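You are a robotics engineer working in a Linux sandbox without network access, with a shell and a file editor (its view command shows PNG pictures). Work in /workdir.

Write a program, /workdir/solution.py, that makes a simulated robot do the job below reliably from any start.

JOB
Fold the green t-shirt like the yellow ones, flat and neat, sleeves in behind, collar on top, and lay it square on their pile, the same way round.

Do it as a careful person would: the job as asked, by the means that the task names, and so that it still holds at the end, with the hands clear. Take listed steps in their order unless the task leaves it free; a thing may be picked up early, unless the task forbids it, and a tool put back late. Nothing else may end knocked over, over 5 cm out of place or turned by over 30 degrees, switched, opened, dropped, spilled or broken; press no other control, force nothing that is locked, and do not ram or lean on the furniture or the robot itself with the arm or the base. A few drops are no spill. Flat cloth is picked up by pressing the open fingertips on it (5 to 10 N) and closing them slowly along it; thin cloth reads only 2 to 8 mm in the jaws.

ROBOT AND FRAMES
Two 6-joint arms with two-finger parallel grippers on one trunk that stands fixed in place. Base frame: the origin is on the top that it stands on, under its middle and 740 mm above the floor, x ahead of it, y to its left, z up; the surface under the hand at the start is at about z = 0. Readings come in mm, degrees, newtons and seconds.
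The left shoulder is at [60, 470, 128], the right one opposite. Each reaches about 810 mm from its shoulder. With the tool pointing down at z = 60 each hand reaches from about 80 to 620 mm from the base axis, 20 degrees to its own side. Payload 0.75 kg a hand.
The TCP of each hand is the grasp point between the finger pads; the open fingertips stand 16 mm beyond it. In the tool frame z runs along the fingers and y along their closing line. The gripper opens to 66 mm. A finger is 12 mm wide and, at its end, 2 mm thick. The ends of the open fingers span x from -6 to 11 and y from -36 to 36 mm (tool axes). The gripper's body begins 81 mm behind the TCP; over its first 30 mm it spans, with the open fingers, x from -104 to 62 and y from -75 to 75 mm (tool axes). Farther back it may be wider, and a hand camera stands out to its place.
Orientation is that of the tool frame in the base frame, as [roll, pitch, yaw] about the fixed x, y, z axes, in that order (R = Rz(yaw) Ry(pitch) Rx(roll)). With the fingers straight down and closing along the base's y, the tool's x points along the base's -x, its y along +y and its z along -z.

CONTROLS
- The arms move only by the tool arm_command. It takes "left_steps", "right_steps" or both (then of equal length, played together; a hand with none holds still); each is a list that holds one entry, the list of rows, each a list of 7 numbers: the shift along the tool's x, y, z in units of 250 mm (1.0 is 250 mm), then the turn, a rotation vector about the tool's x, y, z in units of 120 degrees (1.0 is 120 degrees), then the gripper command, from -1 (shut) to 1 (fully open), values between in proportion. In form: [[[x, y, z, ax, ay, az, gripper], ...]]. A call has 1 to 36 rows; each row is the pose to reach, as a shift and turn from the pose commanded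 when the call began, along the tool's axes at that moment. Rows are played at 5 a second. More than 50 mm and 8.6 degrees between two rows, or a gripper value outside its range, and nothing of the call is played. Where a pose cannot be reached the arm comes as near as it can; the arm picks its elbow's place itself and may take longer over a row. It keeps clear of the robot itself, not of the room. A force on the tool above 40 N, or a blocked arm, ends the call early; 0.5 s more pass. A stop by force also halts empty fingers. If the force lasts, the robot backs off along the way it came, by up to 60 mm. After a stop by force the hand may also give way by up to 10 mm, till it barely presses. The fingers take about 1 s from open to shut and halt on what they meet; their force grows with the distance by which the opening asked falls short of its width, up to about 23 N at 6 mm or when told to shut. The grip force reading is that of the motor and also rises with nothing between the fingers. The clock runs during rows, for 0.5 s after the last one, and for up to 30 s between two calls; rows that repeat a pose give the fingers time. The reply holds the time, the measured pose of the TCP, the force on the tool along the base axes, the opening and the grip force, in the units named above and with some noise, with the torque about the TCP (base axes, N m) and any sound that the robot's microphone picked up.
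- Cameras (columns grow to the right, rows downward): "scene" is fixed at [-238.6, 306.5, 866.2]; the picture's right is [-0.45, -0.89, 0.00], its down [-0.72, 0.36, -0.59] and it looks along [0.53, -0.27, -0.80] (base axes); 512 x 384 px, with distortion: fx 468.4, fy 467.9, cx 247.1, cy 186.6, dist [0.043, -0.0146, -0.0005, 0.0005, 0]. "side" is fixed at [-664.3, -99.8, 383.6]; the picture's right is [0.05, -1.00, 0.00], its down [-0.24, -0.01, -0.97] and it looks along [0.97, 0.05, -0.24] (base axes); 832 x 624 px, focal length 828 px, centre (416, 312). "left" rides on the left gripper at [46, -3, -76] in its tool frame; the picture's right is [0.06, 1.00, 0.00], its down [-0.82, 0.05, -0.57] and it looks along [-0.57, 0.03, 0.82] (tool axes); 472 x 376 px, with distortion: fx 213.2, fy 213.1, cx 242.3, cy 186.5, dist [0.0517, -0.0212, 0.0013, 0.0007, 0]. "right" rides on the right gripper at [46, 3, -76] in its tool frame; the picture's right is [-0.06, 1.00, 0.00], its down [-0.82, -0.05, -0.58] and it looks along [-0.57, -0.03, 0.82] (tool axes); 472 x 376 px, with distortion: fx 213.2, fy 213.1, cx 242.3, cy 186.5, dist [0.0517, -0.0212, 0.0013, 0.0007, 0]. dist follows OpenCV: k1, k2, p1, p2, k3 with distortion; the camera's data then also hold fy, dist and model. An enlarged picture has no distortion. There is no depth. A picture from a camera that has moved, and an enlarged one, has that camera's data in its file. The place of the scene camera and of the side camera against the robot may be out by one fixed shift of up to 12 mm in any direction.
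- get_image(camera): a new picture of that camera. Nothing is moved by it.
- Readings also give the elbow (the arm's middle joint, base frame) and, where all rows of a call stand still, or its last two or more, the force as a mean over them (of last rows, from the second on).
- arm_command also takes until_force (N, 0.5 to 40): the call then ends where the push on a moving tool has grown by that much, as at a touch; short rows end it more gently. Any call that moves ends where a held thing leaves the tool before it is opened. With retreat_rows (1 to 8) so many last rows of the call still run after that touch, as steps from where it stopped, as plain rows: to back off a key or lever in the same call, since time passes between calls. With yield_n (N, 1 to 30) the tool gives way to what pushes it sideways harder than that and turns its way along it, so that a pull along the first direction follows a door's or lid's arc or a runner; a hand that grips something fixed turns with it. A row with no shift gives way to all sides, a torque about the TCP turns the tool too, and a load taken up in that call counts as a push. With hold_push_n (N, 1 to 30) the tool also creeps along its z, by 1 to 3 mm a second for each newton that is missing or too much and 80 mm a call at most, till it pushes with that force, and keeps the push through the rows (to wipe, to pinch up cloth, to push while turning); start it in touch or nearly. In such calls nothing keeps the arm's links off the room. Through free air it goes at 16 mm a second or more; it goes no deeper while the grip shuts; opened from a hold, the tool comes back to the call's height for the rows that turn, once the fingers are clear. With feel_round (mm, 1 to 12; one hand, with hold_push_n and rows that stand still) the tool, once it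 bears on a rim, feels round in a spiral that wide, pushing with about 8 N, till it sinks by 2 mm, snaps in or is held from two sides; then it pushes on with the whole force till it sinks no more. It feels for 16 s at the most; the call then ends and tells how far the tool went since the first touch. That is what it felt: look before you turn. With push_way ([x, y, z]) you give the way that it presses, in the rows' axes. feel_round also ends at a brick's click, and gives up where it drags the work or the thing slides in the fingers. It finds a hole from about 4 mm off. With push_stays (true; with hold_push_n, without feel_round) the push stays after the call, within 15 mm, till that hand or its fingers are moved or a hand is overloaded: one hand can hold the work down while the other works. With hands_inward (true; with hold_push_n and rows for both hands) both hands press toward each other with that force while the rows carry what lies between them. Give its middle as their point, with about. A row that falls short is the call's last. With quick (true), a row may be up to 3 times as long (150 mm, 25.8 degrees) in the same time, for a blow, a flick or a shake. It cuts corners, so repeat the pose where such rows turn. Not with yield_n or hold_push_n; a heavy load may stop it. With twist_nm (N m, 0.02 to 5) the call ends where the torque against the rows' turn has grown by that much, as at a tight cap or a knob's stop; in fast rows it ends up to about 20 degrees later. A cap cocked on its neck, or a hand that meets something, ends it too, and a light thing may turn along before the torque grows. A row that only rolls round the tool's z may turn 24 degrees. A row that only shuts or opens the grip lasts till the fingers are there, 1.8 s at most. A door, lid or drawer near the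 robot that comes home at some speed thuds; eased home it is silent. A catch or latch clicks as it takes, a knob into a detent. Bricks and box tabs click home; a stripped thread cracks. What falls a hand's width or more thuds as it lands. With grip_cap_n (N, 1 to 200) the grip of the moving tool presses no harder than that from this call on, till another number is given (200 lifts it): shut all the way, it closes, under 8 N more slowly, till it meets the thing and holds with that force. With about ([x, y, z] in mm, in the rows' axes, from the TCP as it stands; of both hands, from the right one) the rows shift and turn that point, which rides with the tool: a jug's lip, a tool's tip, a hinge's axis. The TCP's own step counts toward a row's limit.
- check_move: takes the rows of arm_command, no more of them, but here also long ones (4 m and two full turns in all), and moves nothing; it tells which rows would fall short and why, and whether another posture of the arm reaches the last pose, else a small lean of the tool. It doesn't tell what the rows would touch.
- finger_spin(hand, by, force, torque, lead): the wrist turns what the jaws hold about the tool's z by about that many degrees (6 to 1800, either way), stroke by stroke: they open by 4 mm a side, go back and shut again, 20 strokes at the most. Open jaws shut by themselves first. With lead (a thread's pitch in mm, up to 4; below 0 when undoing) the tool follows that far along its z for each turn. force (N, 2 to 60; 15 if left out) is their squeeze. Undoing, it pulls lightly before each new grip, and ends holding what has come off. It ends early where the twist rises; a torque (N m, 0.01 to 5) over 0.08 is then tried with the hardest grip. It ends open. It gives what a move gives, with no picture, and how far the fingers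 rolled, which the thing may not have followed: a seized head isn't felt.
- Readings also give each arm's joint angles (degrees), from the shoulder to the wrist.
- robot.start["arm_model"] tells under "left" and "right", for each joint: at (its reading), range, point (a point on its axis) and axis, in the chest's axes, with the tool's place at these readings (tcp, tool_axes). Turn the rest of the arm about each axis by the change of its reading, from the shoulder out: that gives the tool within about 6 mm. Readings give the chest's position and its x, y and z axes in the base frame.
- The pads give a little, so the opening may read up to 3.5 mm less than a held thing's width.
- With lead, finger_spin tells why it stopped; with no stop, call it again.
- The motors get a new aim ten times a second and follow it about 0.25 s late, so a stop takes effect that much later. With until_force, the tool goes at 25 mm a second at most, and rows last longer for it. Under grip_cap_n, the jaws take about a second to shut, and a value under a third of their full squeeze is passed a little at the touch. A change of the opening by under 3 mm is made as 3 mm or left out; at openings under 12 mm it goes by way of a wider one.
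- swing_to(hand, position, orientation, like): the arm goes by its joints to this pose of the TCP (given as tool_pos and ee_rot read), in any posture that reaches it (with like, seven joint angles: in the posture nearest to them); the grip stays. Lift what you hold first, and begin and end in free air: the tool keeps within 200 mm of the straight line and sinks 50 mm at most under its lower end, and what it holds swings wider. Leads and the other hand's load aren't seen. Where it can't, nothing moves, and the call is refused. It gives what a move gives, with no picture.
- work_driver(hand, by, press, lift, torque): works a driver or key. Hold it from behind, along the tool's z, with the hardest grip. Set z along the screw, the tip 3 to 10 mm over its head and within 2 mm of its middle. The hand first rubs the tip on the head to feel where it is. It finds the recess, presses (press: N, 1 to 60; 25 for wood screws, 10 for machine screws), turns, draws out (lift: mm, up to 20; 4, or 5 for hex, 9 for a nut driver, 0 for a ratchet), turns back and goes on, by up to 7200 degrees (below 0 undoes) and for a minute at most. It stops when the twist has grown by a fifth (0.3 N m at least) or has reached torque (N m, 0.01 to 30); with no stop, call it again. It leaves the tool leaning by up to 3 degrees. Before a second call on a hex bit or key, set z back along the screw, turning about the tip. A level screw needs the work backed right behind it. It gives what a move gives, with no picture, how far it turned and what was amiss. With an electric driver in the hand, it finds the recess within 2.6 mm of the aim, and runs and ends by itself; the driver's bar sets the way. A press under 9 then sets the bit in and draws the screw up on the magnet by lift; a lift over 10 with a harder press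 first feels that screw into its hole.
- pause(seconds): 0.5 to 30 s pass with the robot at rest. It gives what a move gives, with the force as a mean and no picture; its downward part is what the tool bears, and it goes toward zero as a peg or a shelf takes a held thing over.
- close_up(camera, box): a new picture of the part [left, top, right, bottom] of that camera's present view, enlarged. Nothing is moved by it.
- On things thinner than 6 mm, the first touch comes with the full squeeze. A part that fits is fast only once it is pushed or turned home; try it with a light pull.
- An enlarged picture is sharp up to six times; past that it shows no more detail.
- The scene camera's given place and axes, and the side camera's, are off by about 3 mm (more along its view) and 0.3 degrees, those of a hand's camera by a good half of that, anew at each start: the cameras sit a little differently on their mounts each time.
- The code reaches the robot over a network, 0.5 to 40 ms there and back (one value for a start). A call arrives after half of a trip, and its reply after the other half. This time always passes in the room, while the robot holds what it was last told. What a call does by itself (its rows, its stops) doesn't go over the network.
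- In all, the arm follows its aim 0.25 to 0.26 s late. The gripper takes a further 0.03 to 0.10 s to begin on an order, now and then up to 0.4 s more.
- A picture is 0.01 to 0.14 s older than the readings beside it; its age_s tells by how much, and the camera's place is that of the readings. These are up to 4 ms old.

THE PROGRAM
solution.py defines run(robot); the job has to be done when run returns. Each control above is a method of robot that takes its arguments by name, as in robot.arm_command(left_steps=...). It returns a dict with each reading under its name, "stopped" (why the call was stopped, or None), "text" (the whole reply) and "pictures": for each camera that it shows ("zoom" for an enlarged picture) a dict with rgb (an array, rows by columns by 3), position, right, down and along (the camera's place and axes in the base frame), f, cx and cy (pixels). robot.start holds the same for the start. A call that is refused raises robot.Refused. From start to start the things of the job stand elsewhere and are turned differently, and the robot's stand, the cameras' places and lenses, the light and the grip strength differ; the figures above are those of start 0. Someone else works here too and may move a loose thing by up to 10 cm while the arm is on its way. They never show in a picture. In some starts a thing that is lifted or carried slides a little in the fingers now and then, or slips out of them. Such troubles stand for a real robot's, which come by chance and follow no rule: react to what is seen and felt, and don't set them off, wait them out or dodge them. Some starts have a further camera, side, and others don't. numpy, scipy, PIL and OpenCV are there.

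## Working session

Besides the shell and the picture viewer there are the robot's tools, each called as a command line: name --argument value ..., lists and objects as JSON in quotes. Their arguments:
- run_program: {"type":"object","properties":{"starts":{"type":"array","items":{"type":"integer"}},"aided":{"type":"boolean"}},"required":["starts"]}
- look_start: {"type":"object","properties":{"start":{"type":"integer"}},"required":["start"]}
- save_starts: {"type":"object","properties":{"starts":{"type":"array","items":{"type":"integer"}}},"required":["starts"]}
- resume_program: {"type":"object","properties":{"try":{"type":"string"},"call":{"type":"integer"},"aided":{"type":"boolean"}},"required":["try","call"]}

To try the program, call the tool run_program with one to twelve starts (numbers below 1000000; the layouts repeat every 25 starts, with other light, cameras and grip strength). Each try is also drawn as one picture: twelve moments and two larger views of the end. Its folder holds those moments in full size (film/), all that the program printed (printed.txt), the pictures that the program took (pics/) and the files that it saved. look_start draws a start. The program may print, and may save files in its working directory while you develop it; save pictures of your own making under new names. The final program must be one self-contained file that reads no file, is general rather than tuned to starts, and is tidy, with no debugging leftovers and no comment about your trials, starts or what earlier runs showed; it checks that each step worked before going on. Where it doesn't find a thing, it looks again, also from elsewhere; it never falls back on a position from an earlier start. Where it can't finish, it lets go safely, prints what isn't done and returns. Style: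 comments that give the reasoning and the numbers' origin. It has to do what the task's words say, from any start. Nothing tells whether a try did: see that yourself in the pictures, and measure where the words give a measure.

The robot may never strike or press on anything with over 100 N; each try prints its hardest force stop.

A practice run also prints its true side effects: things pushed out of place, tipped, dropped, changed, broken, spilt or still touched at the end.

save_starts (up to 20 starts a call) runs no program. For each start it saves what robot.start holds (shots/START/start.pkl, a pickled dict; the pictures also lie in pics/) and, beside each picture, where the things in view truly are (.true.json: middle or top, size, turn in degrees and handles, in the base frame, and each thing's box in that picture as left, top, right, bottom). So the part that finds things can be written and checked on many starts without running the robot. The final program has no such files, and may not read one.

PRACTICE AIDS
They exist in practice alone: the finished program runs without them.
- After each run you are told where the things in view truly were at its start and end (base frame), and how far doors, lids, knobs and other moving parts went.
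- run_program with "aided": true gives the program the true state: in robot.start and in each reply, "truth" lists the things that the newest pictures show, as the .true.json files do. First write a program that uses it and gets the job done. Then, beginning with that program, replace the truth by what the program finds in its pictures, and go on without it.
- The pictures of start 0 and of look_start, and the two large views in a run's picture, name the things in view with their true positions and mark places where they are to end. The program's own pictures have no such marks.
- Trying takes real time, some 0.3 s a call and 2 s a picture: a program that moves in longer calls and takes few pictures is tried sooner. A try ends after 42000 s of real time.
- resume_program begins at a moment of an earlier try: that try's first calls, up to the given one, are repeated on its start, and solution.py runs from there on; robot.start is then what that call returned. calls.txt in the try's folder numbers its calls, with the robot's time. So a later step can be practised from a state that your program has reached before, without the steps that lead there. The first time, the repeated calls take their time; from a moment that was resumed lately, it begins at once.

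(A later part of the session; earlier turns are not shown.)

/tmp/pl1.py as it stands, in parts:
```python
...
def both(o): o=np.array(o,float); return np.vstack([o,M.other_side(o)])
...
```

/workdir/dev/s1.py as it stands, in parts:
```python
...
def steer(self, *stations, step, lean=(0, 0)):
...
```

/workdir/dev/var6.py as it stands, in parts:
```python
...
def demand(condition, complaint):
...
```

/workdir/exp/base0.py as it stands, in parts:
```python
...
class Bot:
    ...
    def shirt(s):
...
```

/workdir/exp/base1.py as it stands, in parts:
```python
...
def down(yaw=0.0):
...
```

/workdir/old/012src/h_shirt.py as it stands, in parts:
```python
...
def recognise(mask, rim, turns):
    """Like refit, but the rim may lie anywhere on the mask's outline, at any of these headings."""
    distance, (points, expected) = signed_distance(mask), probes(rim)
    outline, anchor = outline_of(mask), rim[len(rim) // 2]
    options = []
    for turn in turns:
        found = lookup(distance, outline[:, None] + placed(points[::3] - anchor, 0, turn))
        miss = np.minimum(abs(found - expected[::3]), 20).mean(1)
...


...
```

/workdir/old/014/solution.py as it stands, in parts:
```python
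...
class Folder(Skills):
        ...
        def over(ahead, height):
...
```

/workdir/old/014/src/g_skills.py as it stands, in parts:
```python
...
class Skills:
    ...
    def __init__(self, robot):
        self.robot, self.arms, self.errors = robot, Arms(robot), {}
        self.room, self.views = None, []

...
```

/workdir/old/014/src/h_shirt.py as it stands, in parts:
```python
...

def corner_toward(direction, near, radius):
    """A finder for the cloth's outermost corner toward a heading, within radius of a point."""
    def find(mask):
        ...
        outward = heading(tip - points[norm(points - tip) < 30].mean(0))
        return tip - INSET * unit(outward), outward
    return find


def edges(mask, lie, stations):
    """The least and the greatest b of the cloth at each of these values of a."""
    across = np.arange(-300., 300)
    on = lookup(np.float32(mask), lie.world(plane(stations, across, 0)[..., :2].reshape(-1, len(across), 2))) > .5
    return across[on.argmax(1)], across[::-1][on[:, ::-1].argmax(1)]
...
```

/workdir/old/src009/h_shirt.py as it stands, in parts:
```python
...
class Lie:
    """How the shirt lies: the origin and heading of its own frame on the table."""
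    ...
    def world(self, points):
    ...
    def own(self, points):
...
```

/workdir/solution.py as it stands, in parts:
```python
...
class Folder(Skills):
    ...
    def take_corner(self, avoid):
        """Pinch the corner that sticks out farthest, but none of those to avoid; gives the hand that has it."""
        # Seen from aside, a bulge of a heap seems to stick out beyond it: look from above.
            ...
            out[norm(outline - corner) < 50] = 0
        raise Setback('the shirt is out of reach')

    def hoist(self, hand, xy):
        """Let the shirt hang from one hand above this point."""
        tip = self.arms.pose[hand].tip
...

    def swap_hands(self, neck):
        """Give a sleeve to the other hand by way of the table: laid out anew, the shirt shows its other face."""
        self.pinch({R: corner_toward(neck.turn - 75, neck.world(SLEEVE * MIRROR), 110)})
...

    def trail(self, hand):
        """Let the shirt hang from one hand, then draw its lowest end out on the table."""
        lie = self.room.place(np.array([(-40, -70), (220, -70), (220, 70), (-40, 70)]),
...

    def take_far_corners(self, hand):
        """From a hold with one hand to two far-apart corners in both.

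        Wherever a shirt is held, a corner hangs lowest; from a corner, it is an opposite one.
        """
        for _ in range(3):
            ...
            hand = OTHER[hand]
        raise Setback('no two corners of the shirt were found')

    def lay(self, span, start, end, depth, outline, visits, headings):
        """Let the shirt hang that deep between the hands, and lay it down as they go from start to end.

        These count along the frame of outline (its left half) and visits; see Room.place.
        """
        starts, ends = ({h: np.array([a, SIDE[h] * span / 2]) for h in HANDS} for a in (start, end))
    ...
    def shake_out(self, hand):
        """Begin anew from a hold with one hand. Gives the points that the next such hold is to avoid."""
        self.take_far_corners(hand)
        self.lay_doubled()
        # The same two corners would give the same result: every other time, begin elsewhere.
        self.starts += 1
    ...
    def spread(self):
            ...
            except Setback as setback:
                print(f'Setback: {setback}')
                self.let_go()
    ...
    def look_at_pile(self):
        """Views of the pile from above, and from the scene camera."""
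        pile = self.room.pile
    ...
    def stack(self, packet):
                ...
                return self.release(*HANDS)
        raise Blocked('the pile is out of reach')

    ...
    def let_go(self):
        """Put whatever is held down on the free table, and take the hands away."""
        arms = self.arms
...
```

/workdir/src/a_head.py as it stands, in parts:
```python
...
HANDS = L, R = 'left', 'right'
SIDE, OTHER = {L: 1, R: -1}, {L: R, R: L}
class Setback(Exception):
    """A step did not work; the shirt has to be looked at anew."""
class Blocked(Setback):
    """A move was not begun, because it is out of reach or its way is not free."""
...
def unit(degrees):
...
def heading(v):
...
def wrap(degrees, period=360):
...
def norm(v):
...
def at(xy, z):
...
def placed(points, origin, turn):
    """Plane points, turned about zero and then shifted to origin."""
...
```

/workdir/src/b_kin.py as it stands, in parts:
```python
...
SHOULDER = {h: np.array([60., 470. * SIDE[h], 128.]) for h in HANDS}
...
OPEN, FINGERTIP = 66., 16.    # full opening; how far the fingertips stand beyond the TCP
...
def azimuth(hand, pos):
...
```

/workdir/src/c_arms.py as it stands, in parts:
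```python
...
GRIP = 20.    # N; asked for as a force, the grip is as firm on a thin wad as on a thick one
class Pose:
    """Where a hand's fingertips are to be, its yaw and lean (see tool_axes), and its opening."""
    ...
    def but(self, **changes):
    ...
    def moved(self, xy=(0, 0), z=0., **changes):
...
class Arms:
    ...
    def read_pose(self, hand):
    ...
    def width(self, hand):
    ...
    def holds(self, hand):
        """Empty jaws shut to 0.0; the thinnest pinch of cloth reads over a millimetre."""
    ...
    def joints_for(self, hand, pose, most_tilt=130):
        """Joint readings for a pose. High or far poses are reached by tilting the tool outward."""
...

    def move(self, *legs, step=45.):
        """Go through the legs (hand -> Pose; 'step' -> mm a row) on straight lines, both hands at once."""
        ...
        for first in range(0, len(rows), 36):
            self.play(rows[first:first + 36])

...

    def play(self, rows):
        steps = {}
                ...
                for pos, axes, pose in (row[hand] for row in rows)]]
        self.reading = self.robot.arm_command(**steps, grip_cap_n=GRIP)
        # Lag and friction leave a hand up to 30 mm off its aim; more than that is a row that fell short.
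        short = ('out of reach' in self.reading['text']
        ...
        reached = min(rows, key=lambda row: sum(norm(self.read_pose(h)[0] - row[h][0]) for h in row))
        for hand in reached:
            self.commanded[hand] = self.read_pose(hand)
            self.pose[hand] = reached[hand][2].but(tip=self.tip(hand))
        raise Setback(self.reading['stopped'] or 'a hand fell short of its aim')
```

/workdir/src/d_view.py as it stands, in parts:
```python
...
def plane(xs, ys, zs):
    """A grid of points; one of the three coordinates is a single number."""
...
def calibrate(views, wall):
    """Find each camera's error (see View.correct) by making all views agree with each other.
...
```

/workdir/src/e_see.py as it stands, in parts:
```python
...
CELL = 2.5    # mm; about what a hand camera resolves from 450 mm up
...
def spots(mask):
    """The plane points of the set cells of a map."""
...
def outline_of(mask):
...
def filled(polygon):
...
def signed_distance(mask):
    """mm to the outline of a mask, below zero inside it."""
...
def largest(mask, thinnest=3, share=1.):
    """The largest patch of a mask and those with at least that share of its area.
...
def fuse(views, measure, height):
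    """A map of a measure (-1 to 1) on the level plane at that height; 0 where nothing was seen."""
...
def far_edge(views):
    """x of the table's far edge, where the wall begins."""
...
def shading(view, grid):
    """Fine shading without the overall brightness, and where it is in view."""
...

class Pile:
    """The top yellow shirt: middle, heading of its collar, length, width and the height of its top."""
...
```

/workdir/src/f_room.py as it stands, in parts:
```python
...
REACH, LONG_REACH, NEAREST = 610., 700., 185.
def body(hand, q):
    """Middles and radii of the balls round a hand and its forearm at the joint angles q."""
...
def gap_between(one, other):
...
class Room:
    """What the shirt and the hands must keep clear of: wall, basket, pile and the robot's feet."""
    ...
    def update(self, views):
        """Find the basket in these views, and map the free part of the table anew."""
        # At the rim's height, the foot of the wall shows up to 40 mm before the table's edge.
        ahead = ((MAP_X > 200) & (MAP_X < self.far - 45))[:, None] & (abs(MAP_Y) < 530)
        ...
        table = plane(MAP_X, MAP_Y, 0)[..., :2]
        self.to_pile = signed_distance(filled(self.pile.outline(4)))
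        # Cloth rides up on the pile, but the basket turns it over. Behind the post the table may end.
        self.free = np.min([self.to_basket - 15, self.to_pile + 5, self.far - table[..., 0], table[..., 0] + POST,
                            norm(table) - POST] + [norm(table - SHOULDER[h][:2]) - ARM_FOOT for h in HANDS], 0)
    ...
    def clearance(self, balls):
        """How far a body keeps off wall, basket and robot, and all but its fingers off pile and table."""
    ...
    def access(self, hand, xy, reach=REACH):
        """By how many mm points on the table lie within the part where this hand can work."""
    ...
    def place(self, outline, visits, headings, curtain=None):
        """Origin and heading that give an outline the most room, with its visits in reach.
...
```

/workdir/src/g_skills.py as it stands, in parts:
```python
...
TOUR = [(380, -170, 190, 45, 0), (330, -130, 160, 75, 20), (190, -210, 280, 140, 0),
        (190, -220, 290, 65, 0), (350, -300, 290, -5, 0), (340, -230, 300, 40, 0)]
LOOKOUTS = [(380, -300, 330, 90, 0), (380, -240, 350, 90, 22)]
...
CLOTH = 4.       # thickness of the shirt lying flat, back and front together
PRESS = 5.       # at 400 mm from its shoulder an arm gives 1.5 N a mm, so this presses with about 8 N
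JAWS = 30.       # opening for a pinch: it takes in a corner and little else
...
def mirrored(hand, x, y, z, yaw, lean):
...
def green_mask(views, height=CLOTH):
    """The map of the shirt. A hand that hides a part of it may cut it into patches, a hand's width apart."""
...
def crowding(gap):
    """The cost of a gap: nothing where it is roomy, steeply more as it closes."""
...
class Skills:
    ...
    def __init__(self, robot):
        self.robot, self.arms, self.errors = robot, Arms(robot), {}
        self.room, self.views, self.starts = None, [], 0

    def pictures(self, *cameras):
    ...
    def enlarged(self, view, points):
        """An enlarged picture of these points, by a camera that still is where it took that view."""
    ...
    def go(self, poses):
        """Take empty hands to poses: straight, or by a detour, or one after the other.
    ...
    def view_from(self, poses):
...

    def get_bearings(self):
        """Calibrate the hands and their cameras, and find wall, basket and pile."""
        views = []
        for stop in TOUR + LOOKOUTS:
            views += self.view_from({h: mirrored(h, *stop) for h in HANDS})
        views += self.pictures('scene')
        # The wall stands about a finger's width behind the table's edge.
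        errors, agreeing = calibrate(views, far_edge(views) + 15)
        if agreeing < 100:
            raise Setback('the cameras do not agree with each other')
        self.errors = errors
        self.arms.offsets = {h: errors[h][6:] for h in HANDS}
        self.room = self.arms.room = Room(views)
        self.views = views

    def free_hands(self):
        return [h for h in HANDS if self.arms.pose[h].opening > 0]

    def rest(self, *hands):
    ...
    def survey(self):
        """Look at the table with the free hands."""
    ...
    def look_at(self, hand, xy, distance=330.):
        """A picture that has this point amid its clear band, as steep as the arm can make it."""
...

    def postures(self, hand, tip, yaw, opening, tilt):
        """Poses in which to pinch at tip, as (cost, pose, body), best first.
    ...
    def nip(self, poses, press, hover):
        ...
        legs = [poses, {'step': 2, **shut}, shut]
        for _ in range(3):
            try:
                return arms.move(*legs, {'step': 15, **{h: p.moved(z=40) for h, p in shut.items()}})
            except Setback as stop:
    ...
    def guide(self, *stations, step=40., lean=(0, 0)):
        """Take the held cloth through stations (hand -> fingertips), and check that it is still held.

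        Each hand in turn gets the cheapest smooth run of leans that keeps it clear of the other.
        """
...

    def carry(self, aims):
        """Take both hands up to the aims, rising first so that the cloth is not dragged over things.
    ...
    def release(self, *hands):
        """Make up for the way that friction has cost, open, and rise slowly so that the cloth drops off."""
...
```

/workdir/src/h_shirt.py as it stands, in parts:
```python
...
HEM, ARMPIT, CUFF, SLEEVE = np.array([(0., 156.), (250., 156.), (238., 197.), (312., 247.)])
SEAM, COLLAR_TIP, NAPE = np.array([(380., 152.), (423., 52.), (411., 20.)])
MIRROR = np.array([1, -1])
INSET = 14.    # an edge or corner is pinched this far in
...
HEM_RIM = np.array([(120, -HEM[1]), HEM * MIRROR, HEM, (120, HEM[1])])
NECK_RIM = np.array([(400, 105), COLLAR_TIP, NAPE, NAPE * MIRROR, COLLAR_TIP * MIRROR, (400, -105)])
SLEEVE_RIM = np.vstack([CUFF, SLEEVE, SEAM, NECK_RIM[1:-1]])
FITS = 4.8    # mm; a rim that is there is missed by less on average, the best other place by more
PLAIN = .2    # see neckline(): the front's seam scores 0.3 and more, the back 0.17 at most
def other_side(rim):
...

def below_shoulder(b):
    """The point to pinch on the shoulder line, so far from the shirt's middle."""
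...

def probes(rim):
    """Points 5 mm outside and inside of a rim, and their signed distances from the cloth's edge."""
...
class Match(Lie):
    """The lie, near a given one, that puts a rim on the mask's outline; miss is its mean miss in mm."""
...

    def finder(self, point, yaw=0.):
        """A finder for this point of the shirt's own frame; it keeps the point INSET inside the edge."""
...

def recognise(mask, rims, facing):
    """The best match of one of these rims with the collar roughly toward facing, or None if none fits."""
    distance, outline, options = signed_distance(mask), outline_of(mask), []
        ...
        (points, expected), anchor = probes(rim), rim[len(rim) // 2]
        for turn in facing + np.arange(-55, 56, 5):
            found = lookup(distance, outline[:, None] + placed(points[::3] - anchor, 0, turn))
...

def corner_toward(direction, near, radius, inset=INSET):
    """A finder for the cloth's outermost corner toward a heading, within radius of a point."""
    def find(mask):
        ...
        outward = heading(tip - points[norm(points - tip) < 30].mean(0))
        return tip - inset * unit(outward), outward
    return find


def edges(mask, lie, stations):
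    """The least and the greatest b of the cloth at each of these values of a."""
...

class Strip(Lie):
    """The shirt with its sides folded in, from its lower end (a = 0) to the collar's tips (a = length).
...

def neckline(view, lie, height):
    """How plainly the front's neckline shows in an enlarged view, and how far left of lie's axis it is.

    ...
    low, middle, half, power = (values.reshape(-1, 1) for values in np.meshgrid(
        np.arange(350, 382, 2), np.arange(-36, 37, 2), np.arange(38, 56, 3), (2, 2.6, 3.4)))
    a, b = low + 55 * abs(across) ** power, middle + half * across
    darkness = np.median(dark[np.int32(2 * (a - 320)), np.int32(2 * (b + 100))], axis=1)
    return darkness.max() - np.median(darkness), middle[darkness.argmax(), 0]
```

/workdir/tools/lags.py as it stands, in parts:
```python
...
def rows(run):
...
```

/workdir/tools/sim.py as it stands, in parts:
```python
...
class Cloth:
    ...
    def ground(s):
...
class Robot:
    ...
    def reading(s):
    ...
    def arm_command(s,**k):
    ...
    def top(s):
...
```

View /workdir/view/top.jpg

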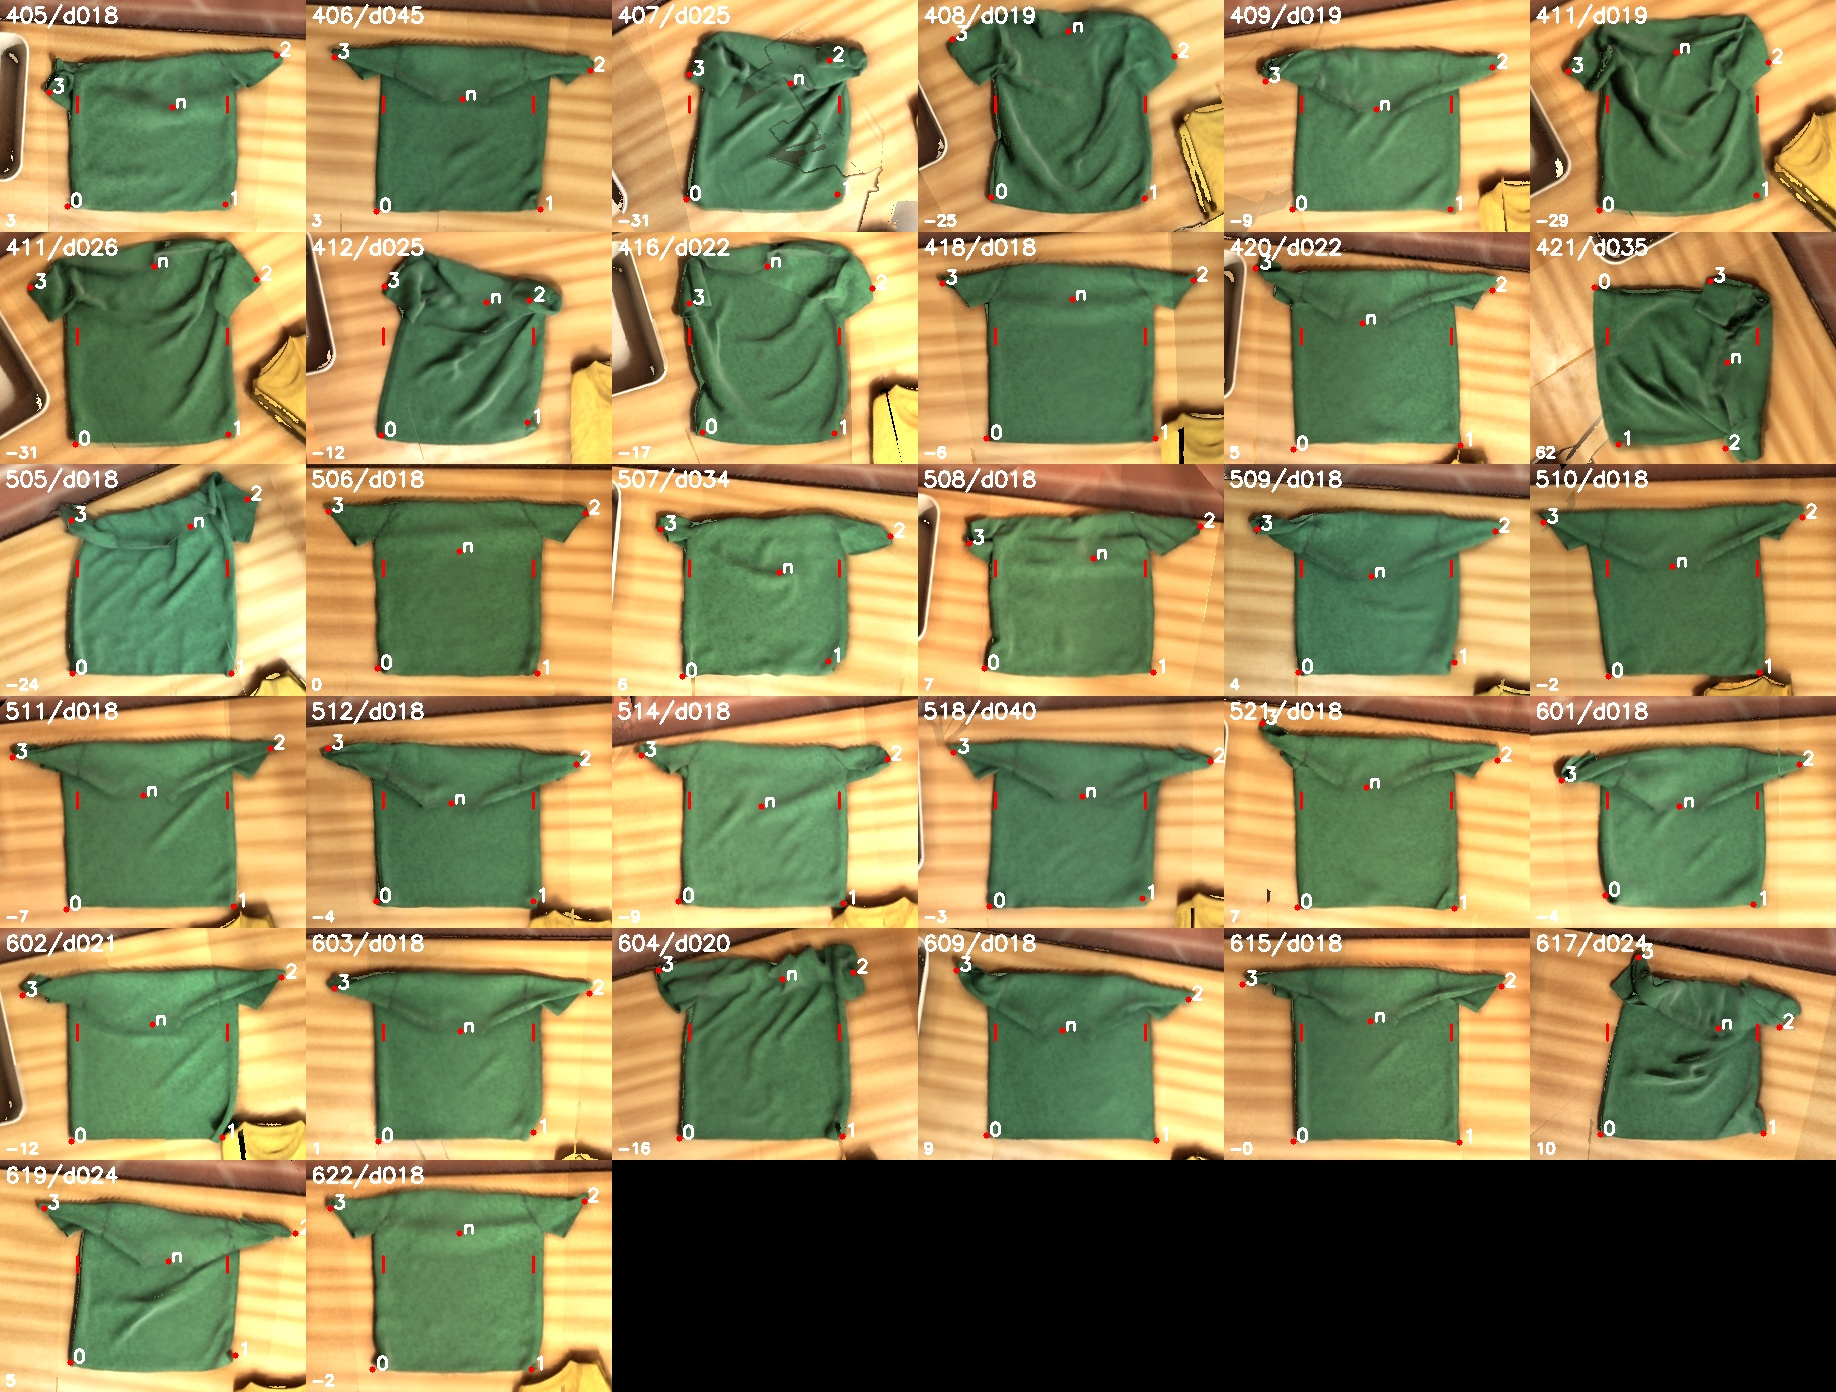

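```bash
cd /workdir && mkdir -p old/v2 && cp -r src dev tools/sim.py old/v2/ && python3 - <<'E'
def edit(p,*pairs):
    s=open(p).read()
    for a,b in pairs:
        assert s.count(a)==1,(p,a,s.count(a)); s=s.replace(a,b)
    open(p,'w').write(s)
edit('src/c_arms.py',
('''    def move(self, *legs, step=45.):''','''    def move(self, *legs, step=45., **touch):'''),
('''            self.play(rows[first:first + 36])''','''            self.play(rows[first:first + 36], touch)'''),
('''    def play(self, rows):''','''    def play(self, rows, touch):'''),
('''        self.reading = self.robot.arm_command(**steps, grip_cap_n=GRIP)
''','''        try:
            self.reading = self.robot.arm_command(**steps, **touch, grip_cap_n=GRIP)
        except self.robot.Refused as refusal:
            raise Blocked(str(refusal)) from refusal
'''),
('''        for hand in reached:
            self.commanded[hand] = self.read_pose(hand)
            self.pose[hand] = reached[hand][2].but(tip=self.tip(hand))
''','''        for hand, (pos, axes, pose) in reached.items():
            # A stop makes the reading the new aim; a touch on the way down leaves the aim on that way.
            self.commanded[hand] = (at(pos, self.read_pose(hand)[0][2]), axes) if touch else self.read_pose(hand)
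            self.pose[hand] = pose.but(tip=self.tip(hand))
'''))
s=open('src/g_skills.py').read()
a=s.index('    def get_bearings(self):'); b=s.index('    def free_hands(self):')
s=s[:a]+'''    def get_bearings(self):
        """Calibrate the hands and their cameras, and find wall, basket and pile; if need be, from elsewhere."""
        for shift, rise in (((0, 0), 0), ((-30, 0), 40), ((20, 0), 20)):
            with contextlib.suppress(Setback):
                self.errors, views = {}, []
                for stop in TOUR + LOOKOUTS:
                    views += self.view_from({h: mirrored(h, *stop).moved(shift, rise) for h in HANDS})
                views += self.pictures('scene')
                # The wall stands about a finger's width behind the table's edge.
                self.errors, agreeing = calibrate(views, far_edge(views) + 15)
                demand(agreeing >= 100, 'the cameras do not agree with each other')
                self.room = self.arms.room = Room(views)
                self.arms.offsets = {h: self.errors[h][6:] for h in HANDS}
                return
        raise Setback('the table and the yellow pile could not be made out')

'''+s[b:]
a=s.index('    def postures(self'); b=s.index('        for _ in range(3):\n            try:\n                return arms.move(*legs')
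s=s[:a]+'''    def postures(self, hand, tip, opening, yaw, roll=0.):
        """Poses in which to pinch at tip, as (cost, pose, body), best first.

        The jaws should close across yaw. Leaning about their closing line keeps both tips on the
        cloth and adds reach; turning off yaw does too, and both make room for the other hand.
        The wrist must be able to roll on by so many degrees while it holds the cloth.
        """
        found, straight = [], azimuth(hand, tip)
        for turn, lean in itertools.product(range(-180, 180, 15), range(-30, 60, 10)):
            off, twist = wrap(turn, 180), wrap(yaw + turn - straight)
            if max(abs(twist), abs(twist + roll)) > 150 or abs(off) > 60:
                continue
            pose = Pose(tip, straight + twist, lean * unit(straight + twist), opening)
            joints = [self.arms.joints_for(hand, pose.moved(z=z), 0) for z in (20, -10)]
            if all(q is not None for q in joints):
                balls = body(hand, joints[1] + self.arms.offsets[hand])
                cost = (off / 20) ** 2 + (lean / 25) ** 2 + ((twist + roll / 2) / 100) ** 2
                cost += ((pose.yaw - self.arms.pose[hand].yaw) / 250) ** 2    # no half turn for a slight gain
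                found.append((cost + crowding(self.room.clearance(balls) + 10), pose, balls))
        if not found:
            raise Blocked(f'the {hand} hand cannot reach {np.round(tip)}')
        return sorted(found, key=lambda option: option[0])[:30]

    def aim(self, finders, jaws, height, doubt):
        """The best poses for the finders' points that keep the two hands clear of each other."""
        mask, options = green_mask(self.views, height), {h: [(0, None, self.arms.body(h))] for h in HANDS}
        for hand, find in finders.items():
            point, *turns = find(mask)
            options[hand] = self.postures(hand, at(point, self.room.ground(point, doubt)), jaws, *turns)
        pair = min(itertools.product(*options.values()),
                   key=lambda p: p[0][0] + p[1][0] + crowding(gap_between(p[0][2], p[1][2])))
        return {h: option[1] for h, option in zip(HANDS, pair) if h in finders}

    def pinch(self, finders, jaws=JAWS, height=CLOTH, press=PRESS, least=0.):
        """Pinch the cloth, so that at least that thickness of it is in the jaws.

        A finder (one for each hand) gives a point and a yaw, and maybe a roll, from the shirt's map.
        """
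        for harder, doubt in ((0, 0), (2.5, 15), (5, 15)):
            # A last look from close by sharpens the aim, and shows if the shirt was moved meanwhile.
            planned = self.aim(finders, jaws, height, doubt)
            self.views += self.view_from({h: p.moved(-1.8 * p.lean, 130, opening=OPEN)
                                          for h, p in planned.items()})
            self.nip(self.aim(finders, jaws, height, doubt), press + harder)
            finders = {h: find for h, find in finders.items()
                       if not self.arms.holds(h) or self.arms.width(h) < least}
            if not finders:
                return
            self.release(*finders)
            self.survey()
        raise Setback('the cloth could not be pinched')

    def nip(self, poses, press):
        """Press the open fingertips on the cloth, shut them along it and lift it a little."""
        arms = self.arms
        arms.move({h: p.moved(z=55) for h, p in poses.items()},
                  {'step': 20, **{h: p.moved(z=16) for h, p in poses.items()}})
        # Friction holds each hand some millimetres off its aim, and will do so again on the way down.
        lags = {h: np.clip(arms.tip(h) - arms.pose[h].tip, (-8, -8, -2), (8, 8, 14)) for h in poses}
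        poses = {h: p.but(tip=p.tip - lags[h]) for h, p in poses.items()}
        arms.move({'step': 9, **poses})
        # A longer arm is softer; a short one already presses enough where it has touched.
        give = {h: np.interp(norm((p.tip - SHOULDER[h])[:2]), (250, 400, 800), (0, 1, 2)) for h, p in poses.items()}
        poses = {h: p.but(tip=at(p.tip, arms.tip(h)[2] - lags[h][2] - press * give[h])) for h, p in poses.items()}
        shut = {h: p.but(opening=0) for h, p in poses.items()}
        legs = [poses, shut, shut]
'''+s[b:]
s=s.replace("self.room, self.views, self.starts = None, [], 0","self.room, self.views = None, []")
s=s.replace('''        """Take the held cloth through stations (hand -> fingertips), and check that it is still held.

        Each hand in turn gets the cheapest smooth run of leans that keeps it clear of the other.''','''        """Take the held cloth through stations (hand -> fingertips), and check that it is still held.

        Each hand in turn gets the smooth run of leans that is nearest to lean and clear of the other hand.''')
s=s.replace('''    def carry(self, aims):''','''    def steer(self, *stations, **manner):
        """Like guide, but make up for what the hands now lag in height and, both alike, along their line."""
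        arms = self.arms
        lags = {h: np.clip(arms.tip(h) - arms.pose[h].tip, -15, 15) for h in HANDS}
        line = at(unit(heading(arms.pose[L].tip - arms.pose[R].tip)), 0)
        lags = {h: (0, 0, lags[h][2]) + line * (line @ (lags[L] + lags[R])) / 2 for h in HANDS}
        self.guide(*({h: station[h] - lags[h] for h in HANDS} for station in stations), **manner)

    def carry(self, aims):''')
s+='''
    def pat(self, hand, tip, yaw):
        """Press the nearly shut fingers down toward tip, till they push with 12 N, and raise them again."""
        pose = self.postures(hand, tip, 4., yaw)[0][1]
        self.go({hand: pose.moved(z=75)})
        with contextlib.suppress(Setback):
            self.arms.move({hand: pose}, step=12, until_force=12)
        self.arms.move({hand: pose.moved(z=85)}, step=30)
'''
open('src/g_skills.py','w').write(s)
s=open('src/h_shirt.py').read()
a=s.index('class Strip(Lie):'); b=s.index('def neckline(')
s=s[:a]+'''def ends(mask, lie, stations):
    """The least and the greatest a of the cloth at each of these values of b."""
    return edges(mask, Lie(lie.origin, lie.turn - 90), -np.asarray(stations, float))


'''+s[b:]
a=s.index('    def finder(self, point, yaw=0.):'); b=s.index('def recognise(')
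s=s[:a]+'''    def again(self, mask):
        """The same rim in a newer map; the shirt may have been moved a little, but not rumpled."""
        now = Match(mask, self.rim, self)
        demand(now.miss < max(self.miss, FITS) + 2, 'the shirt no longer lies as it did')
        return now


'''+s[b:]
a=s.index('def below_shoulder(b):'); b=s.index('def probes(')
s=s[:a]+s[b:]
s=s.replace('''def recognise(mask, rims, facing):
    """The best match of one of these rims with the collar roughly toward facing, or None if none fits."""''','''def recognise(mask, rims, turns):
    """The best match of one of these rims at about one of these headings, or None if none fits."""''').replace("for turn in facing + np.arange(-55, 56, 5):","for turn in turns:")
open('src/h_shirt.py','w').write(s)
E
cat > src/i_job.py <<'E'


# ------------------------------------------------------------------- the job
# This cloth is limp: whatever lies outside the line between the two hands flops over, and a fold
# that hangs free swings open. So each hold lays open what the next one needs: one corner, two far
# corners, the sleeves, the waist. The last hold folds both sides in, right on top of the pile.
HIGH = 545.       # the shirt hangs free from any of its points
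STRETCH = 12.     # friction keeps two hands about this much closer than they are told to be
DIAGONAL = norm(SLEEVE - HEM * MIRROR) - 2 * INSET + STRETCH
WAIST = 202.      # folded here, the shirt is as long as the yellow ones and its hem ends under its shoulders
ROUND = 6.        # length that the round of a fold takes up on each of its sides
SIDE_FOLD = 100.  # half the yellow shirts' width, and the round
DOUBLED = 8.      # thickness of the shirt folded in half
ALL_PLIES = 4.5   # jaws read about 6 mm on both halves, and under 4 mm on the upper one alone
# The hands' way over the pile for the side folds, as (b, height above its top). The right sleeve's
# tip hangs 347 mm below the hands and lands first. The right side is laid out on a slant, till
# well beyond the pile's edge, for the stiff crease buckles if it is not drawn flat. Then the hands
# turn back and lay the middle on it; the left side, hanging behind, slips under on its own. At the
# end the crest of the fold stands 20 mm beyond the fingertips.
SIDES_WAY = [(100, 405), (72, 362), (-112, 200), (-75, 172), (10, 78), (76, 26)]
NEAT, STRAY = 21., 13.    # the 25 and 15 mm that are allowed, less what the cameras may be off by
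PATIENCE = 1000.          # seconds after which no further step is begun
FRESH_START = 400.        # seconds that it may take to do it all again


def waist_edge(mask, hem, side):
    """The point at the waist of a side's edge, or None if that edge does not lie open up to there."""
    # The cloth shears easily, so each side is measured from its own end of the hem.
    across = np.arange(-120., 121, 10)
    corner = np.polyval(np.polyfit(across, np.clip(ends(mask, hem, across)[0], -25, 25), 1), side * HEM[1])
    widths = side * edges(mask, hem, corner + np.arange(WAIST - 70, WAIST + 1, 10))[side > 0]
    if abs(widths - HEM[1]).max() > 28:
        return None
    return np.array([corner + WAIST, side * np.median(widths[-3:])])


def crease(mask, half, b):
    """a of the half fold, so far left of the shirt's middle."""
    return np.median(ends(mask, half, b + np.arange(-20, 21, 10))[0])


class Folder(Skills):
    """The steps of the job. Each ends in a state that it or the next one checks, or raises Setback."""

    def take_corner(self, avoid):
        """Pinch the corner that sticks out farthest, but none of those to avoid; gives the hand that has it."""
        mask = largest(green_mask(self.views))
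        outline, middle = outline_of(mask), spots(mask).mean(0)
        within = {h: self.room.access(h, outline) > -15 for h in HANDS}
        out = norm(outline - middle) * (within[L] | within[R])
        for point in avoid:
            out[norm(outline - point) < 150] *= .1
        while out.any():
            hand, corner = L if within[L][out.argmax()] else R, outline[out.argmax()]
            with contextlib.suppress(Blocked):
                self.rest(OTHER[hand])
                self.pinch({hand: corner_toward(heading(corner - middle), corner, 35)})
                return hand
            out[norm(outline - corner) < 50] = 0
        raise Setback('the shirt is out of reach')

    def hoist(self, hand, xy):
        """Let the shirt hang from one hand above this point."""
        tip = self.arms.pose[hand].tip
        self.guide({hand: at(tip, 130)}, {hand: np.maximum(tip, (170, -np.inf, 330))}, {hand: at(xy, HIGH)}, step=48)

    def swap_hands(self, half):
        """Give a sleeve to the other hand by way of the table: laid out anew, the shirt shows its other face."""
        self.pinch({R: sleeve_tip(half, -1)})
        lie = self.room.place(np.array([(-260, -120), (20, -60), (20, 60), (-260, 120)]),
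                              [(h, (0, 0), REACH - 40) for h in HANDS] + [(R, (-150, 0), 590)], range(45, 136, 15))
        self.hoist(R, lie.world((-150, 0)))
        self.guide({R: at(lie.world((-150, 0)), 150)}, {R: at(lie.origin, 15)}, step=35)
        self.release(R)
        self.survey()
        self.pinch({L: corner_toward(lie.turn, lie.origin, 60)})
        return L

    def trail(self, hand):
        """Let the shirt hang from one hand, then draw its lowest end out on the table."""
        lie = self.room.place(np.array([(-40, -70), (220, -70), (220, 70), (-40, 70)]),
                              [(hand, (0, 0), 590), (OTHER[hand], (0, 0), REACH), (hand, (330, 0), REACH)],
                              SIDE[hand] * np.arange(90, 151, 15))
        self.hoist(hand, lie.world((-20, 0)))
        self.guide({hand: at(lie.world((330, 0)), 260)}, step=35)
        return lie

    def take_far_corners(self, hand):
        """From a hold with one hand to two far-apart corners in both.

        Wherever a shirt is held, a corner hangs lowest; from a corner, it is an opposite one.
        """
        for _ in range(3):
            lie = self.trail(hand)
            self.survey()
            # To the scene camera, the part that still hangs would seem to lie beyond the lowest end.
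            self.views = [view for view in self.views if view.camera in HANDS]
            self.pinch({OTHER[hand]: corner_toward(lie.turn + 180, lie.origin, 260)})
            # A dragged cloth that rises to a hand is longer than its span by 0.7 of that rise.
            held = self.arms.pose[hand].tip
            if norm((held - self.arms.pose[OTHER[hand]].tip)[:2]) + .7 * held[2] > DIAGONAL - 60:
                return
            self.guide({hand: at(held, 60)})
            self.release(hand)
            self.rest(hand)
            hand = OTHER[hand]
        raise Setback('no two corners of the shirt were found')

    def lay(self, span, start, end, depth, outline, visits, headings):
        """Let the shirt hang that deep between the hands, and lay it down as they go from start to end.

        These count along the frame of outline (its left half) and visits; see Room.place.
        """
        first, last = ({h: np.array([a, SIDE[h] * span / 2]) for h in HANDS} for a in (start, end))
        visits = visits + [(h, last[h], LONG_REACH) for h in HANDS]
        lie = self.room.place(np.vstack([outline, other_side(np.array(outline))]), visits, headings, first)
        self.carry({h: at(lie.world(first[h]), depth + 45) for h in HANDS})
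        self.guide({h: at(lie.world(last[h]), 15) for h in HANDS}, step=35)
        self.release(*HANDS)
        return lie

    def shake_out(self, hand):
        """Begin anew from a hold with one hand.

        Laid down by two far corners, the shirt lies doubled, with its shoulders or its hem open.
        """
        self.take_far_corners(hand)
        visits = [(h, (-300, 100 * SIDE[h]), REACH) for h in HANDS]    # where the free sleeve comes to lie
        self.lay(DIAGONAL, -405, 0, 340, [(10, 250), (-230, 170), (-335, 130)], visits, range(-30, 31, 5))

    def lay_by_sleeves(self, neck):
        """From the sleeves' tips the body hangs smooth, so hem and waist come to lie open."""
        facing = 1 if unit(neck.turn)[0] > 0 else -1
        self.pinch({h: sleeve_tip(neck, facing * SIDE[h]) for h in HANDS})
        visits = [(h, (WAIST - SLEEVE[0], SIDE[h] * (HEM[1] - INSET)), REACH) for h in HANDS]
        self.lay(DIAGONAL, -405, 0, 340, [(10, 250), (-70, 200), (-80, 165), (-315, 165)], visits, range(-30, 31, 5))

    def fold_in_half(self, hem):
        """Lift the shirt by both edges at its waist, and lay it down with the lower half behind."""
        def finder(side):
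            def find(mask):
                now = hem.again(mask)
                edge = waist_edge(mask, now, side)
                demand(edge is not None, 'the waist does not lie open')
                return now.world(edge - (0, side * INSET)), now.turn + 90
            return find

        self.pinch({h: finder(SIDE[h]) for h in HANDS})
        span = np.clip(norm(self.arms.pose[L].tip - self.arms.pose[R].tip), 284, 299) + STRETCH + 8
        depth = COLLAR_TIP[0] - WAIST + INSET
        # Turned to the left, the shirt has most room, and the arms need not cross for the side folds.
        visits = [(R, (WAIST, SIDE_FOLD), REACH + 20), (L, (SEAM[0], SIDE_FOLD), REACH + 20)]
        lie = self.lay(span, WAIST + depth + 30, WAIST, depth,
                       [(435, 60), (385, 170), (312, 235), (245, 190), (WAIST - 10, 160)], visits, range(0, 61, 5))
        self.look_over(lie.world((310, 0)))
        half = Match(green_mask(self.views, DOUBLED), NECK_RIM, lie)
        demand(half.miss < FITS, 'the shoulders did not come to lie flat')
        return half

    def shows_front(self, half):
        """Whether the front's neckline shows in an enlarged view, if not at once then from close by."""
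        patch = np.array([at(half.world((a, b)), DOUBLED) for a in (320, 435) for b in (-85, 85)])
        views = list({view.camera: view for view in self.views if view.camera in HANDS}.values())
        for hand in (None, L, R):
            if hand:
                self.rest(OTHER[hand])
                views = self.look_at(hand, patch.mean(0), 300)
            if any(neckline(zoom, half, DOUBLED) > PLAIN for view in views for zoom in self.enlarged(view, patch)):
                return True
        return False

    def check_half(self, half):
        """The crease must run square, and so that the hem neither sticks out nor falls far short."""
        mask = green_mask(self.views, DOUBLED)
        creases = [crease(mask, half, side * SIDE_FOLD) for side in (-1, 1)]
        demand(abs(creases[0] - creases[1]) < 16 and all(-18 < a + ROUND - WAIST < 12 for a in creases),
               'the halves do not lie square on each other')
        demand(half.own(spots(mask))[:, 0].max() < COLLAR_TIP[0] + STRAY, 'the hem sticks out beyond the collar')

    def take_fold_line(self, half):
        """Pinch both halves on the line of the left fold; gives each hand's a from the packet's middle."""
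        held, pile = {}, self.room.pile

        def finder(hand):
            def find(mask):
                now = half.again(mask)
                near = crease(mask, now, SIDE_FOLD)
                # Out of sight, the hem ends at twice the crease's a; the far hand has to catch it too.
                a = near + INSET if hand == R else min(2 * near - 2 * INSET, SEAM[0])
                held[hand] = a - (near + COLLAR_TIP[0]) / 2
                point, goal = now.world((a, SIDE_FOLD)), pile.world((held[hand], 0))
                return point, now.turn, wrap(pile.turn - now.turn - azimuth(hand, goal) + azimuth(hand, point))
            return find

        # Wide jaws and a firm press gather the lower half along with the upper one.
        self.pinch({h: finder(h) for h in HANDS}, 52., DOUBLED, 1.5 * PRESS, ALL_PLIES)
        return {h: held[h] + SIDE[h] * STRETCH / 2 for h in HANDS}

    def fold_onto_pile(self, half):
        """Fold both sides and sleeves in behind, in one move that ends on the pile; see SIDES_WAY."""
        self.room.update(self.look_at_pile())
        pile, held = self.room.pile, self.take_fold_line(half)

        def station(b, z, short=0):
            """The left hand may stop short of b, at the limp far end; the hands stay as far apart."""
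            across = {L: max(b, SIDES_WAY[2][0] + short), R: b}
            span = held[L] - held[R]
            closer = (span - np.sqrt(span ** 2 - (across[L] - b) ** 2)) / 2
            return {h: at(pile.world((held[h] - SIDE[h] * closer, across[h])), pile.top + z) for h in HANDS}

        self.carry(station(*SIDES_WAY[0]))
        self.guide(station(*SIDES_WAY[1]), step=25)
        for short in range(0, 100, 6):
            with contextlib.suppress(Blocked):
                part = short / (SIDES_WAY[1][0] - SIDES_WAY[2][0])
                limit = np.multiply(part, SIDES_WAY[1]) + np.multiply(1 - part, SIDES_WAY[2])
                self.steer(station(*limit), station(*SIDES_WAY[2], short), step=28)
                break
        else:
            raise Blocked('the pile is out of reach')
        # Fingers that point into the packet lay the pinched fold down flat.
        self.steer(*(station(*point, short + 6) for point in SIDES_WAY[3:]), step=26, lean=60 * unit(pile.turn - 90))
        self.release(*HANDS)
        # Where the right fold crosses the crease, the cloth stands up in a roll until it is pressed.
        self.rest(L)
        self.pat(R, at(pile.world((25 - pile.length / 2, 22 - pile.width / 2)), pile.top + 8), pile.turn)

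    def look_at_pile(self):
        """Views of the pile from above, and from the scene camera."""
        pile = self.room.pile
        self.rest(L)
        views = [view for end in (-1, 1)
                 for view in self.look_at(R, pile.origin + end * 50 * unit(azimuth(R, pile.origin)), 400)]
        self.rest(R)
        return views + self.pictures('scene')

    def flaws(self):
        """What is amiss with the packet on the pile, by the measures of a neat fold."""
        pile, self.views = self.room.pile, self.look_at_pile()
        above = [view for view in self.views if view.camera in HANDS]
        mask = largest(green_mask(above, pile.top + 18))
        right, left = edges(mask, pile, np.arange(25 - pile.length / 2, pile.length / 2 - 45, 10))
        near = ends(mask, pile, np.arange(25 - pile.width / 2, pile.width / 2 - 25, 10))[0]
        a, b = pile.own(spots(mask)).T
        collar = Match(mask, COLLAR_RIM, Lie(pile.world((a.max() - COLLAR_TIP[0], 0)), pile.turn))
        tips = pile.own(collar.world(COLLAR_TIP * (1, 0)))
        yellow = largest(fuse(above, yellowness, pile.top) > 0, 7)
        found = {
            'its edges are off those of the pile': abs(np.r_[
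                left - pile.width / 2, right + pile.width / 2, near + pile.length / 2, tips[0] - pile.length / 2
            ]).max() > NEAT or (signed_distance(mask)[yellow] > NEAT + 15).any(),
            'its size is not that of the yellow ones': max(
                abs(np.median(left - right) - pile.width), abs(tips[0] - np.median(near) - pile.length)) > NEAT,
            'something sticks out': max(b.max() - np.median(left), np.median(right) - b.min(),
                                        np.median(near) - a.min(), a.max() - tips[0]) > STRAY,
            'its collar does not show in the middle': collar.miss > FITS or abs(tips[1] - np.median(left + right) / 2) > NEAT}
        return [flaw for flaw, there in found.items() if there]

    def look_over(self, xy=None):
        """Survey the table, and look at the shirt from above: from aside, a bulge seems to lie beyond it."""
        self.survey()
        self.room.update(self.views)
        if xy is None:
            xy = spots(largest(green_mask(self.views))).mean(0)
        hand = L if xy[1] > -50 else R
        self.rest(OTHER[hand])
        self.views += self.look_at(hand, xy, 350)

    def spread(self, avoid, by_sleeves):
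        """Work the shirt, from however it lies, till its hem and waist lie open; gives the hem's match."""
        while self.time_left() > 0:
            self.look_over()
            mask = green_mask(self.views)
            hem = recognise(mask, [HEM_RIM], range(-55, 56, 5))
            if hem and all(waist_edge(mask, hem, side) is not None for side in (-1, 1)):
                return hem
            neck = not by_sleeves and recognise(mask, [SLEEVE_RIM, other_side(SLEEVE_RIM)], range(0, 360, 5))
            by_sleeves = bool(neck)
            try:
                if neck:
                    self.lay_by_sleeves(neck)
                else:
                    self.shake_out(self.take_corner(avoid))
                # Should this not have worked, the same two corners would give the same result again.
                avoid = [self.arms.pose[h].tip[:2] for h in HANDS]
            except Setback as setback:
                self.recover(setback)
        raise Setback('the shirt could not be spread out')

    def time_left(self):
        return PATIENCE - self.arms.reading['time']

    def recover(self, setback):
        """Put whatever is held down on the free table, and take the hands away."""
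        print(f'Setback: {setback}')
        arms = self.arms
        shut = [h for h in HANDS if arms.pose[h].opening == 0]
        lifted = [h for h in shut if arms.holds(h) and arms.pose[h].tip[2] > 110]
        with contextlib.suppress(Setback):
            if len(lifted) == 2:
                self.guide({h: at(arms.pose[h].tip, 90) for h in HANDS})
                lifted = []
        with contextlib.suppress(Setback):
            self.release(*(h for h in shut if h not in lifted[:1]))
        with contextlib.suppress(Setback):
            self.rest(*self.free_hands())
        for hand in lifted[:1]:
            with contextlib.suppress(Setback):
                spot = self.room.place(np.array([(-150, -150), (150, -150), (150, 150), (-150, 150)]),
                                       [(h, (0, 0), 580) for h in HANDS], [0]).origin
                self.guide({hand: at(spot, 400)}, {hand: at(spot, 70)})
            with contextlib.suppress(Setback):
                self.release(hand)
                self.rest(hand)

    def work(self):
        """Fold and stack the shirt, anew if need be. Gives what is not done, or None."""
        undone = 'the shirt is not folded'
        for _ in range(20):    # a bound for setbacks that take no time
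            try:
                half = self.fold_in_half(self.spread([], False))
                if not self.shows_front(half):
                    self.shake_out(self.swap_hands(half))
                    continue
                self.check_half(half)
                self.fold_onto_pile(half)
                flaws = self.flaws()
                if not flaws:
                    return None
                if self.time_left() < FRESH_START:
                    return 'the shirt lies folded on the pile, but ' + ' and '.join(flaws)
                raise Setback(' and '.join(flaws))
            except Setback as setback:
                self.recover(setback)
                if self.time_left() <= 0:
                    break
        return undone


def run(robot):
    folder = Folder(robot)
    try:
        folder.get_bearings()
        undone = folder.work()
    except Setback as setback:
        undone = f'the shirt is not folded: {setback}'
    print(f'Not done: {undone}.' if undone else 'The shirt lies folded on the pile.')
E
python3 - <<'E'
def edit(p,*pairs):
    s=open(p).read()
    for a,b in pairs:
        assert s.count(a)==1,(p,a,s.count(a)); s=s.replace(a,b)
    open(p,'w').write(s)
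edit('/workdir/src/h_shirt.py',
("SLEEVE_RIM = np.vstack([CUFF, SLEEVE, SEAM, NECK_RIM[1:-1]])","COLLAR_RIM = np.array([(414, 72), *NECK_RIM[1:-1], (414, -72)])\nSLEEVE_RIM = np.vstack([CUFF, SLEEVE, SEAM, NECK_RIM[1:-1]])"),
("def corner_toward(direction, near, radius, inset=INSET):","def corner_toward(direction, near, radius):"),
("        return tip - inset * unit(outward), outward\n    return find\n","""        return tip - INSET * unit(outward), outward
    return find


def sleeve_tip(neck, side):
    \"\"\"A finder for the tip of the left (side 1) or the right sleeve, which need not lie quite flat.\"\"\"
    return corner_toward(neck.turn + 75 * side, neck.world(SLEEVE * (1, side)), 110)
"""),
('''"""How plainly the front's neckline shows in an enlarged view, and how far left of lie's axis it is.''','''"""How plainly the front's neckline shows in an enlarged view.'''),
("np.arange(-36, 37, 2)","np.arange(-16, 17, 2)"),
("darkness.max() - np.median(darkness), middle[darkness.argmax(), 0]","darkness.max() - np.median(darkness)"))
s=open('/workdir/src/e_see.py').read()
a=s.index('class Pile:')
s=s[:a]+'''class Pile(Lie):
    """The top yellow shirt: its middle, the heading of its collar, its size and the height of its top."""

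    def __init__(self, views, known=None):
        self.top = known.top if known else 40.
        self.find_outline(views, known.turn if known else 0)
        if known:
            return
        steep = [v for v in views if v.camera in HANDS
                 and norm(v.pos[:2] - self.origin) < 1.2 * (v.pos[2] - self.top)]
        self.top = max(np.arange(15., 100, 2), key=lambda z: self.agreement(steep, z))
        self.find_outline(views, 0)
        # The collar is the only marked shading on the shirt.
        marks, count = 0, 1e-3
        for texture, seen in (shading(view, self.grid(self.top)) for view in steep):
            seen = ndimage.binary_erosion(seen, iterations=6, border_value=1)
            marks, count = marks + (abs(texture) * seen).sum(1), count + seen.sum(1)
        thirds = np.array_split(marks / count, 3) if steep else [np.zeros(1)] * 3
        if thirds[0].mean() > thirds[2].mean():
            self.find_outline(views, self.turn + 180)

    def find_outline(self, views, facing):
        yellow = fuse(views, yellowness, self.top)
        core = largest(cv2.GaussianBlur(yellow, (0, 0), 1) > 0, 15)
        # The core is free of streaks of light grain; the collar's tips lie within 15 mm of it.
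        points = spots(largest((yellow > 0) & (signed_distance(core) < 15)))
        demand(len(points) * CELL ** 2 > 100 ** 2, 'the yellow pile is not in view')
        _, size, turn = cv2.minAreaRect(np.float32(points))
        self.turn = wrap(facing + wrap(turn + 90 * (size[1] > size[0]) - facing, 180))
        low, high = np.percentile(placed(points, 0, -self.turn), (.3, 99.7), axis=0)
        # Its shaded round edges are not seen as yellow, nor are the slender ends of the collar's tips.
        low, high = low - (2, 5), high + (11, 5)
        self.origin = placed((low + high) / 2, 0, self.turn)
        self.length, self.width = high - low

    def grid(self, height):
        """Points on the shirt, 30 mm in from its edges."""
        half = np.array([self.length, self.width]) / 2 - 30
        grid = plane(np.arange(-half[0], half[0], 1.5), np.arange(-half[1], half[1], 1.5), height)
        grid[..., :2] = self.world(grid[..., :2])
        return grid

    def agreement(self, views, height):
        """How well the views' shading coincides at that height; it is best at the true top."""
        layers = [np.clip(texture, -.05, .05) * seen
                  for texture, seen in (shading(v, self.grid(height)) for v in views)]
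        return (sum(layers) ** 2 - sum(layer ** 2 for layer in layers)).sum() if layers else 0

    def outline(self):
        return self.world(np.array([self.length, self.width]) / 2 * [(1, 1), (-1, 1), (-1, -1), (1, -1)])
'''
open('/workdir/src/e_see.py','w').write(s)
edit('/workdir/src/f_room.py',
('''        """Find the basket in these views, and map the free part of the table anew."""
''','''        """Find pile and basket anew, for they may have been moved, and map the free part of the table."""
        with contextlib.suppress(Setback):
            pile = Pile(views, self.pile)
            if max(abs(pile.length - self.pile.length), abs(pile.width - self.pile.width)) < 12:    # seen whole
                self.pile = pile
'''),
("filled(self.pile.outline(4))","filled(self.pile.outline())"),
("        # Cloth rides up on the pile, but the basket turns it over. Behind the post the table may end.\n        self.free = np.min([self.to_basket - 15, self.to_pile + 5,","        # Dragged cloth takes the pile along, and the basket turns it over. Behind the post the table may end.\n        self.free = np.min([self.to_basket - 15, self.to_pile - 5,"))
E
cat tools/rec.py; ls runs/016_start609/d*
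```

```text
import sys; sys.path.insert(0,'/workdir/tools')
from lib import *
def undump(View,ds):
    out=[]
    for d in ds:
        v=View.__new__(View); v.__dict__.update(d); out.append(v)
    return out
class FakeRobot:
    start={'pictures':{'scene':0,'left':0,'right':0,'side':0}}
class FakeArms:
    robot=FakeRobot()
runs/016_start609/d001_get_bearings.pkl
runs/016_start609/d002_find_ends.pkl
runs/016_start609/d004_pinch.pkl
runs/016_start609/d008_pinch.pkl
runs/016_start609/d012_find_ends.pkl
runs/016_start609/d014_pinch.pkl
runs/016_start609/d018_find_ends.pkl
runs/016_start609/d020_pinch.pkl
runs/016_start609/d024_find_ends.pkl
runs/016_start609/d026_pinch.pkl
runs/016_start609/d031_find_strip.pkl
runs/016_start609/d033_pinch.pkl
runs/016_start609/d038_inspect.pkl
```

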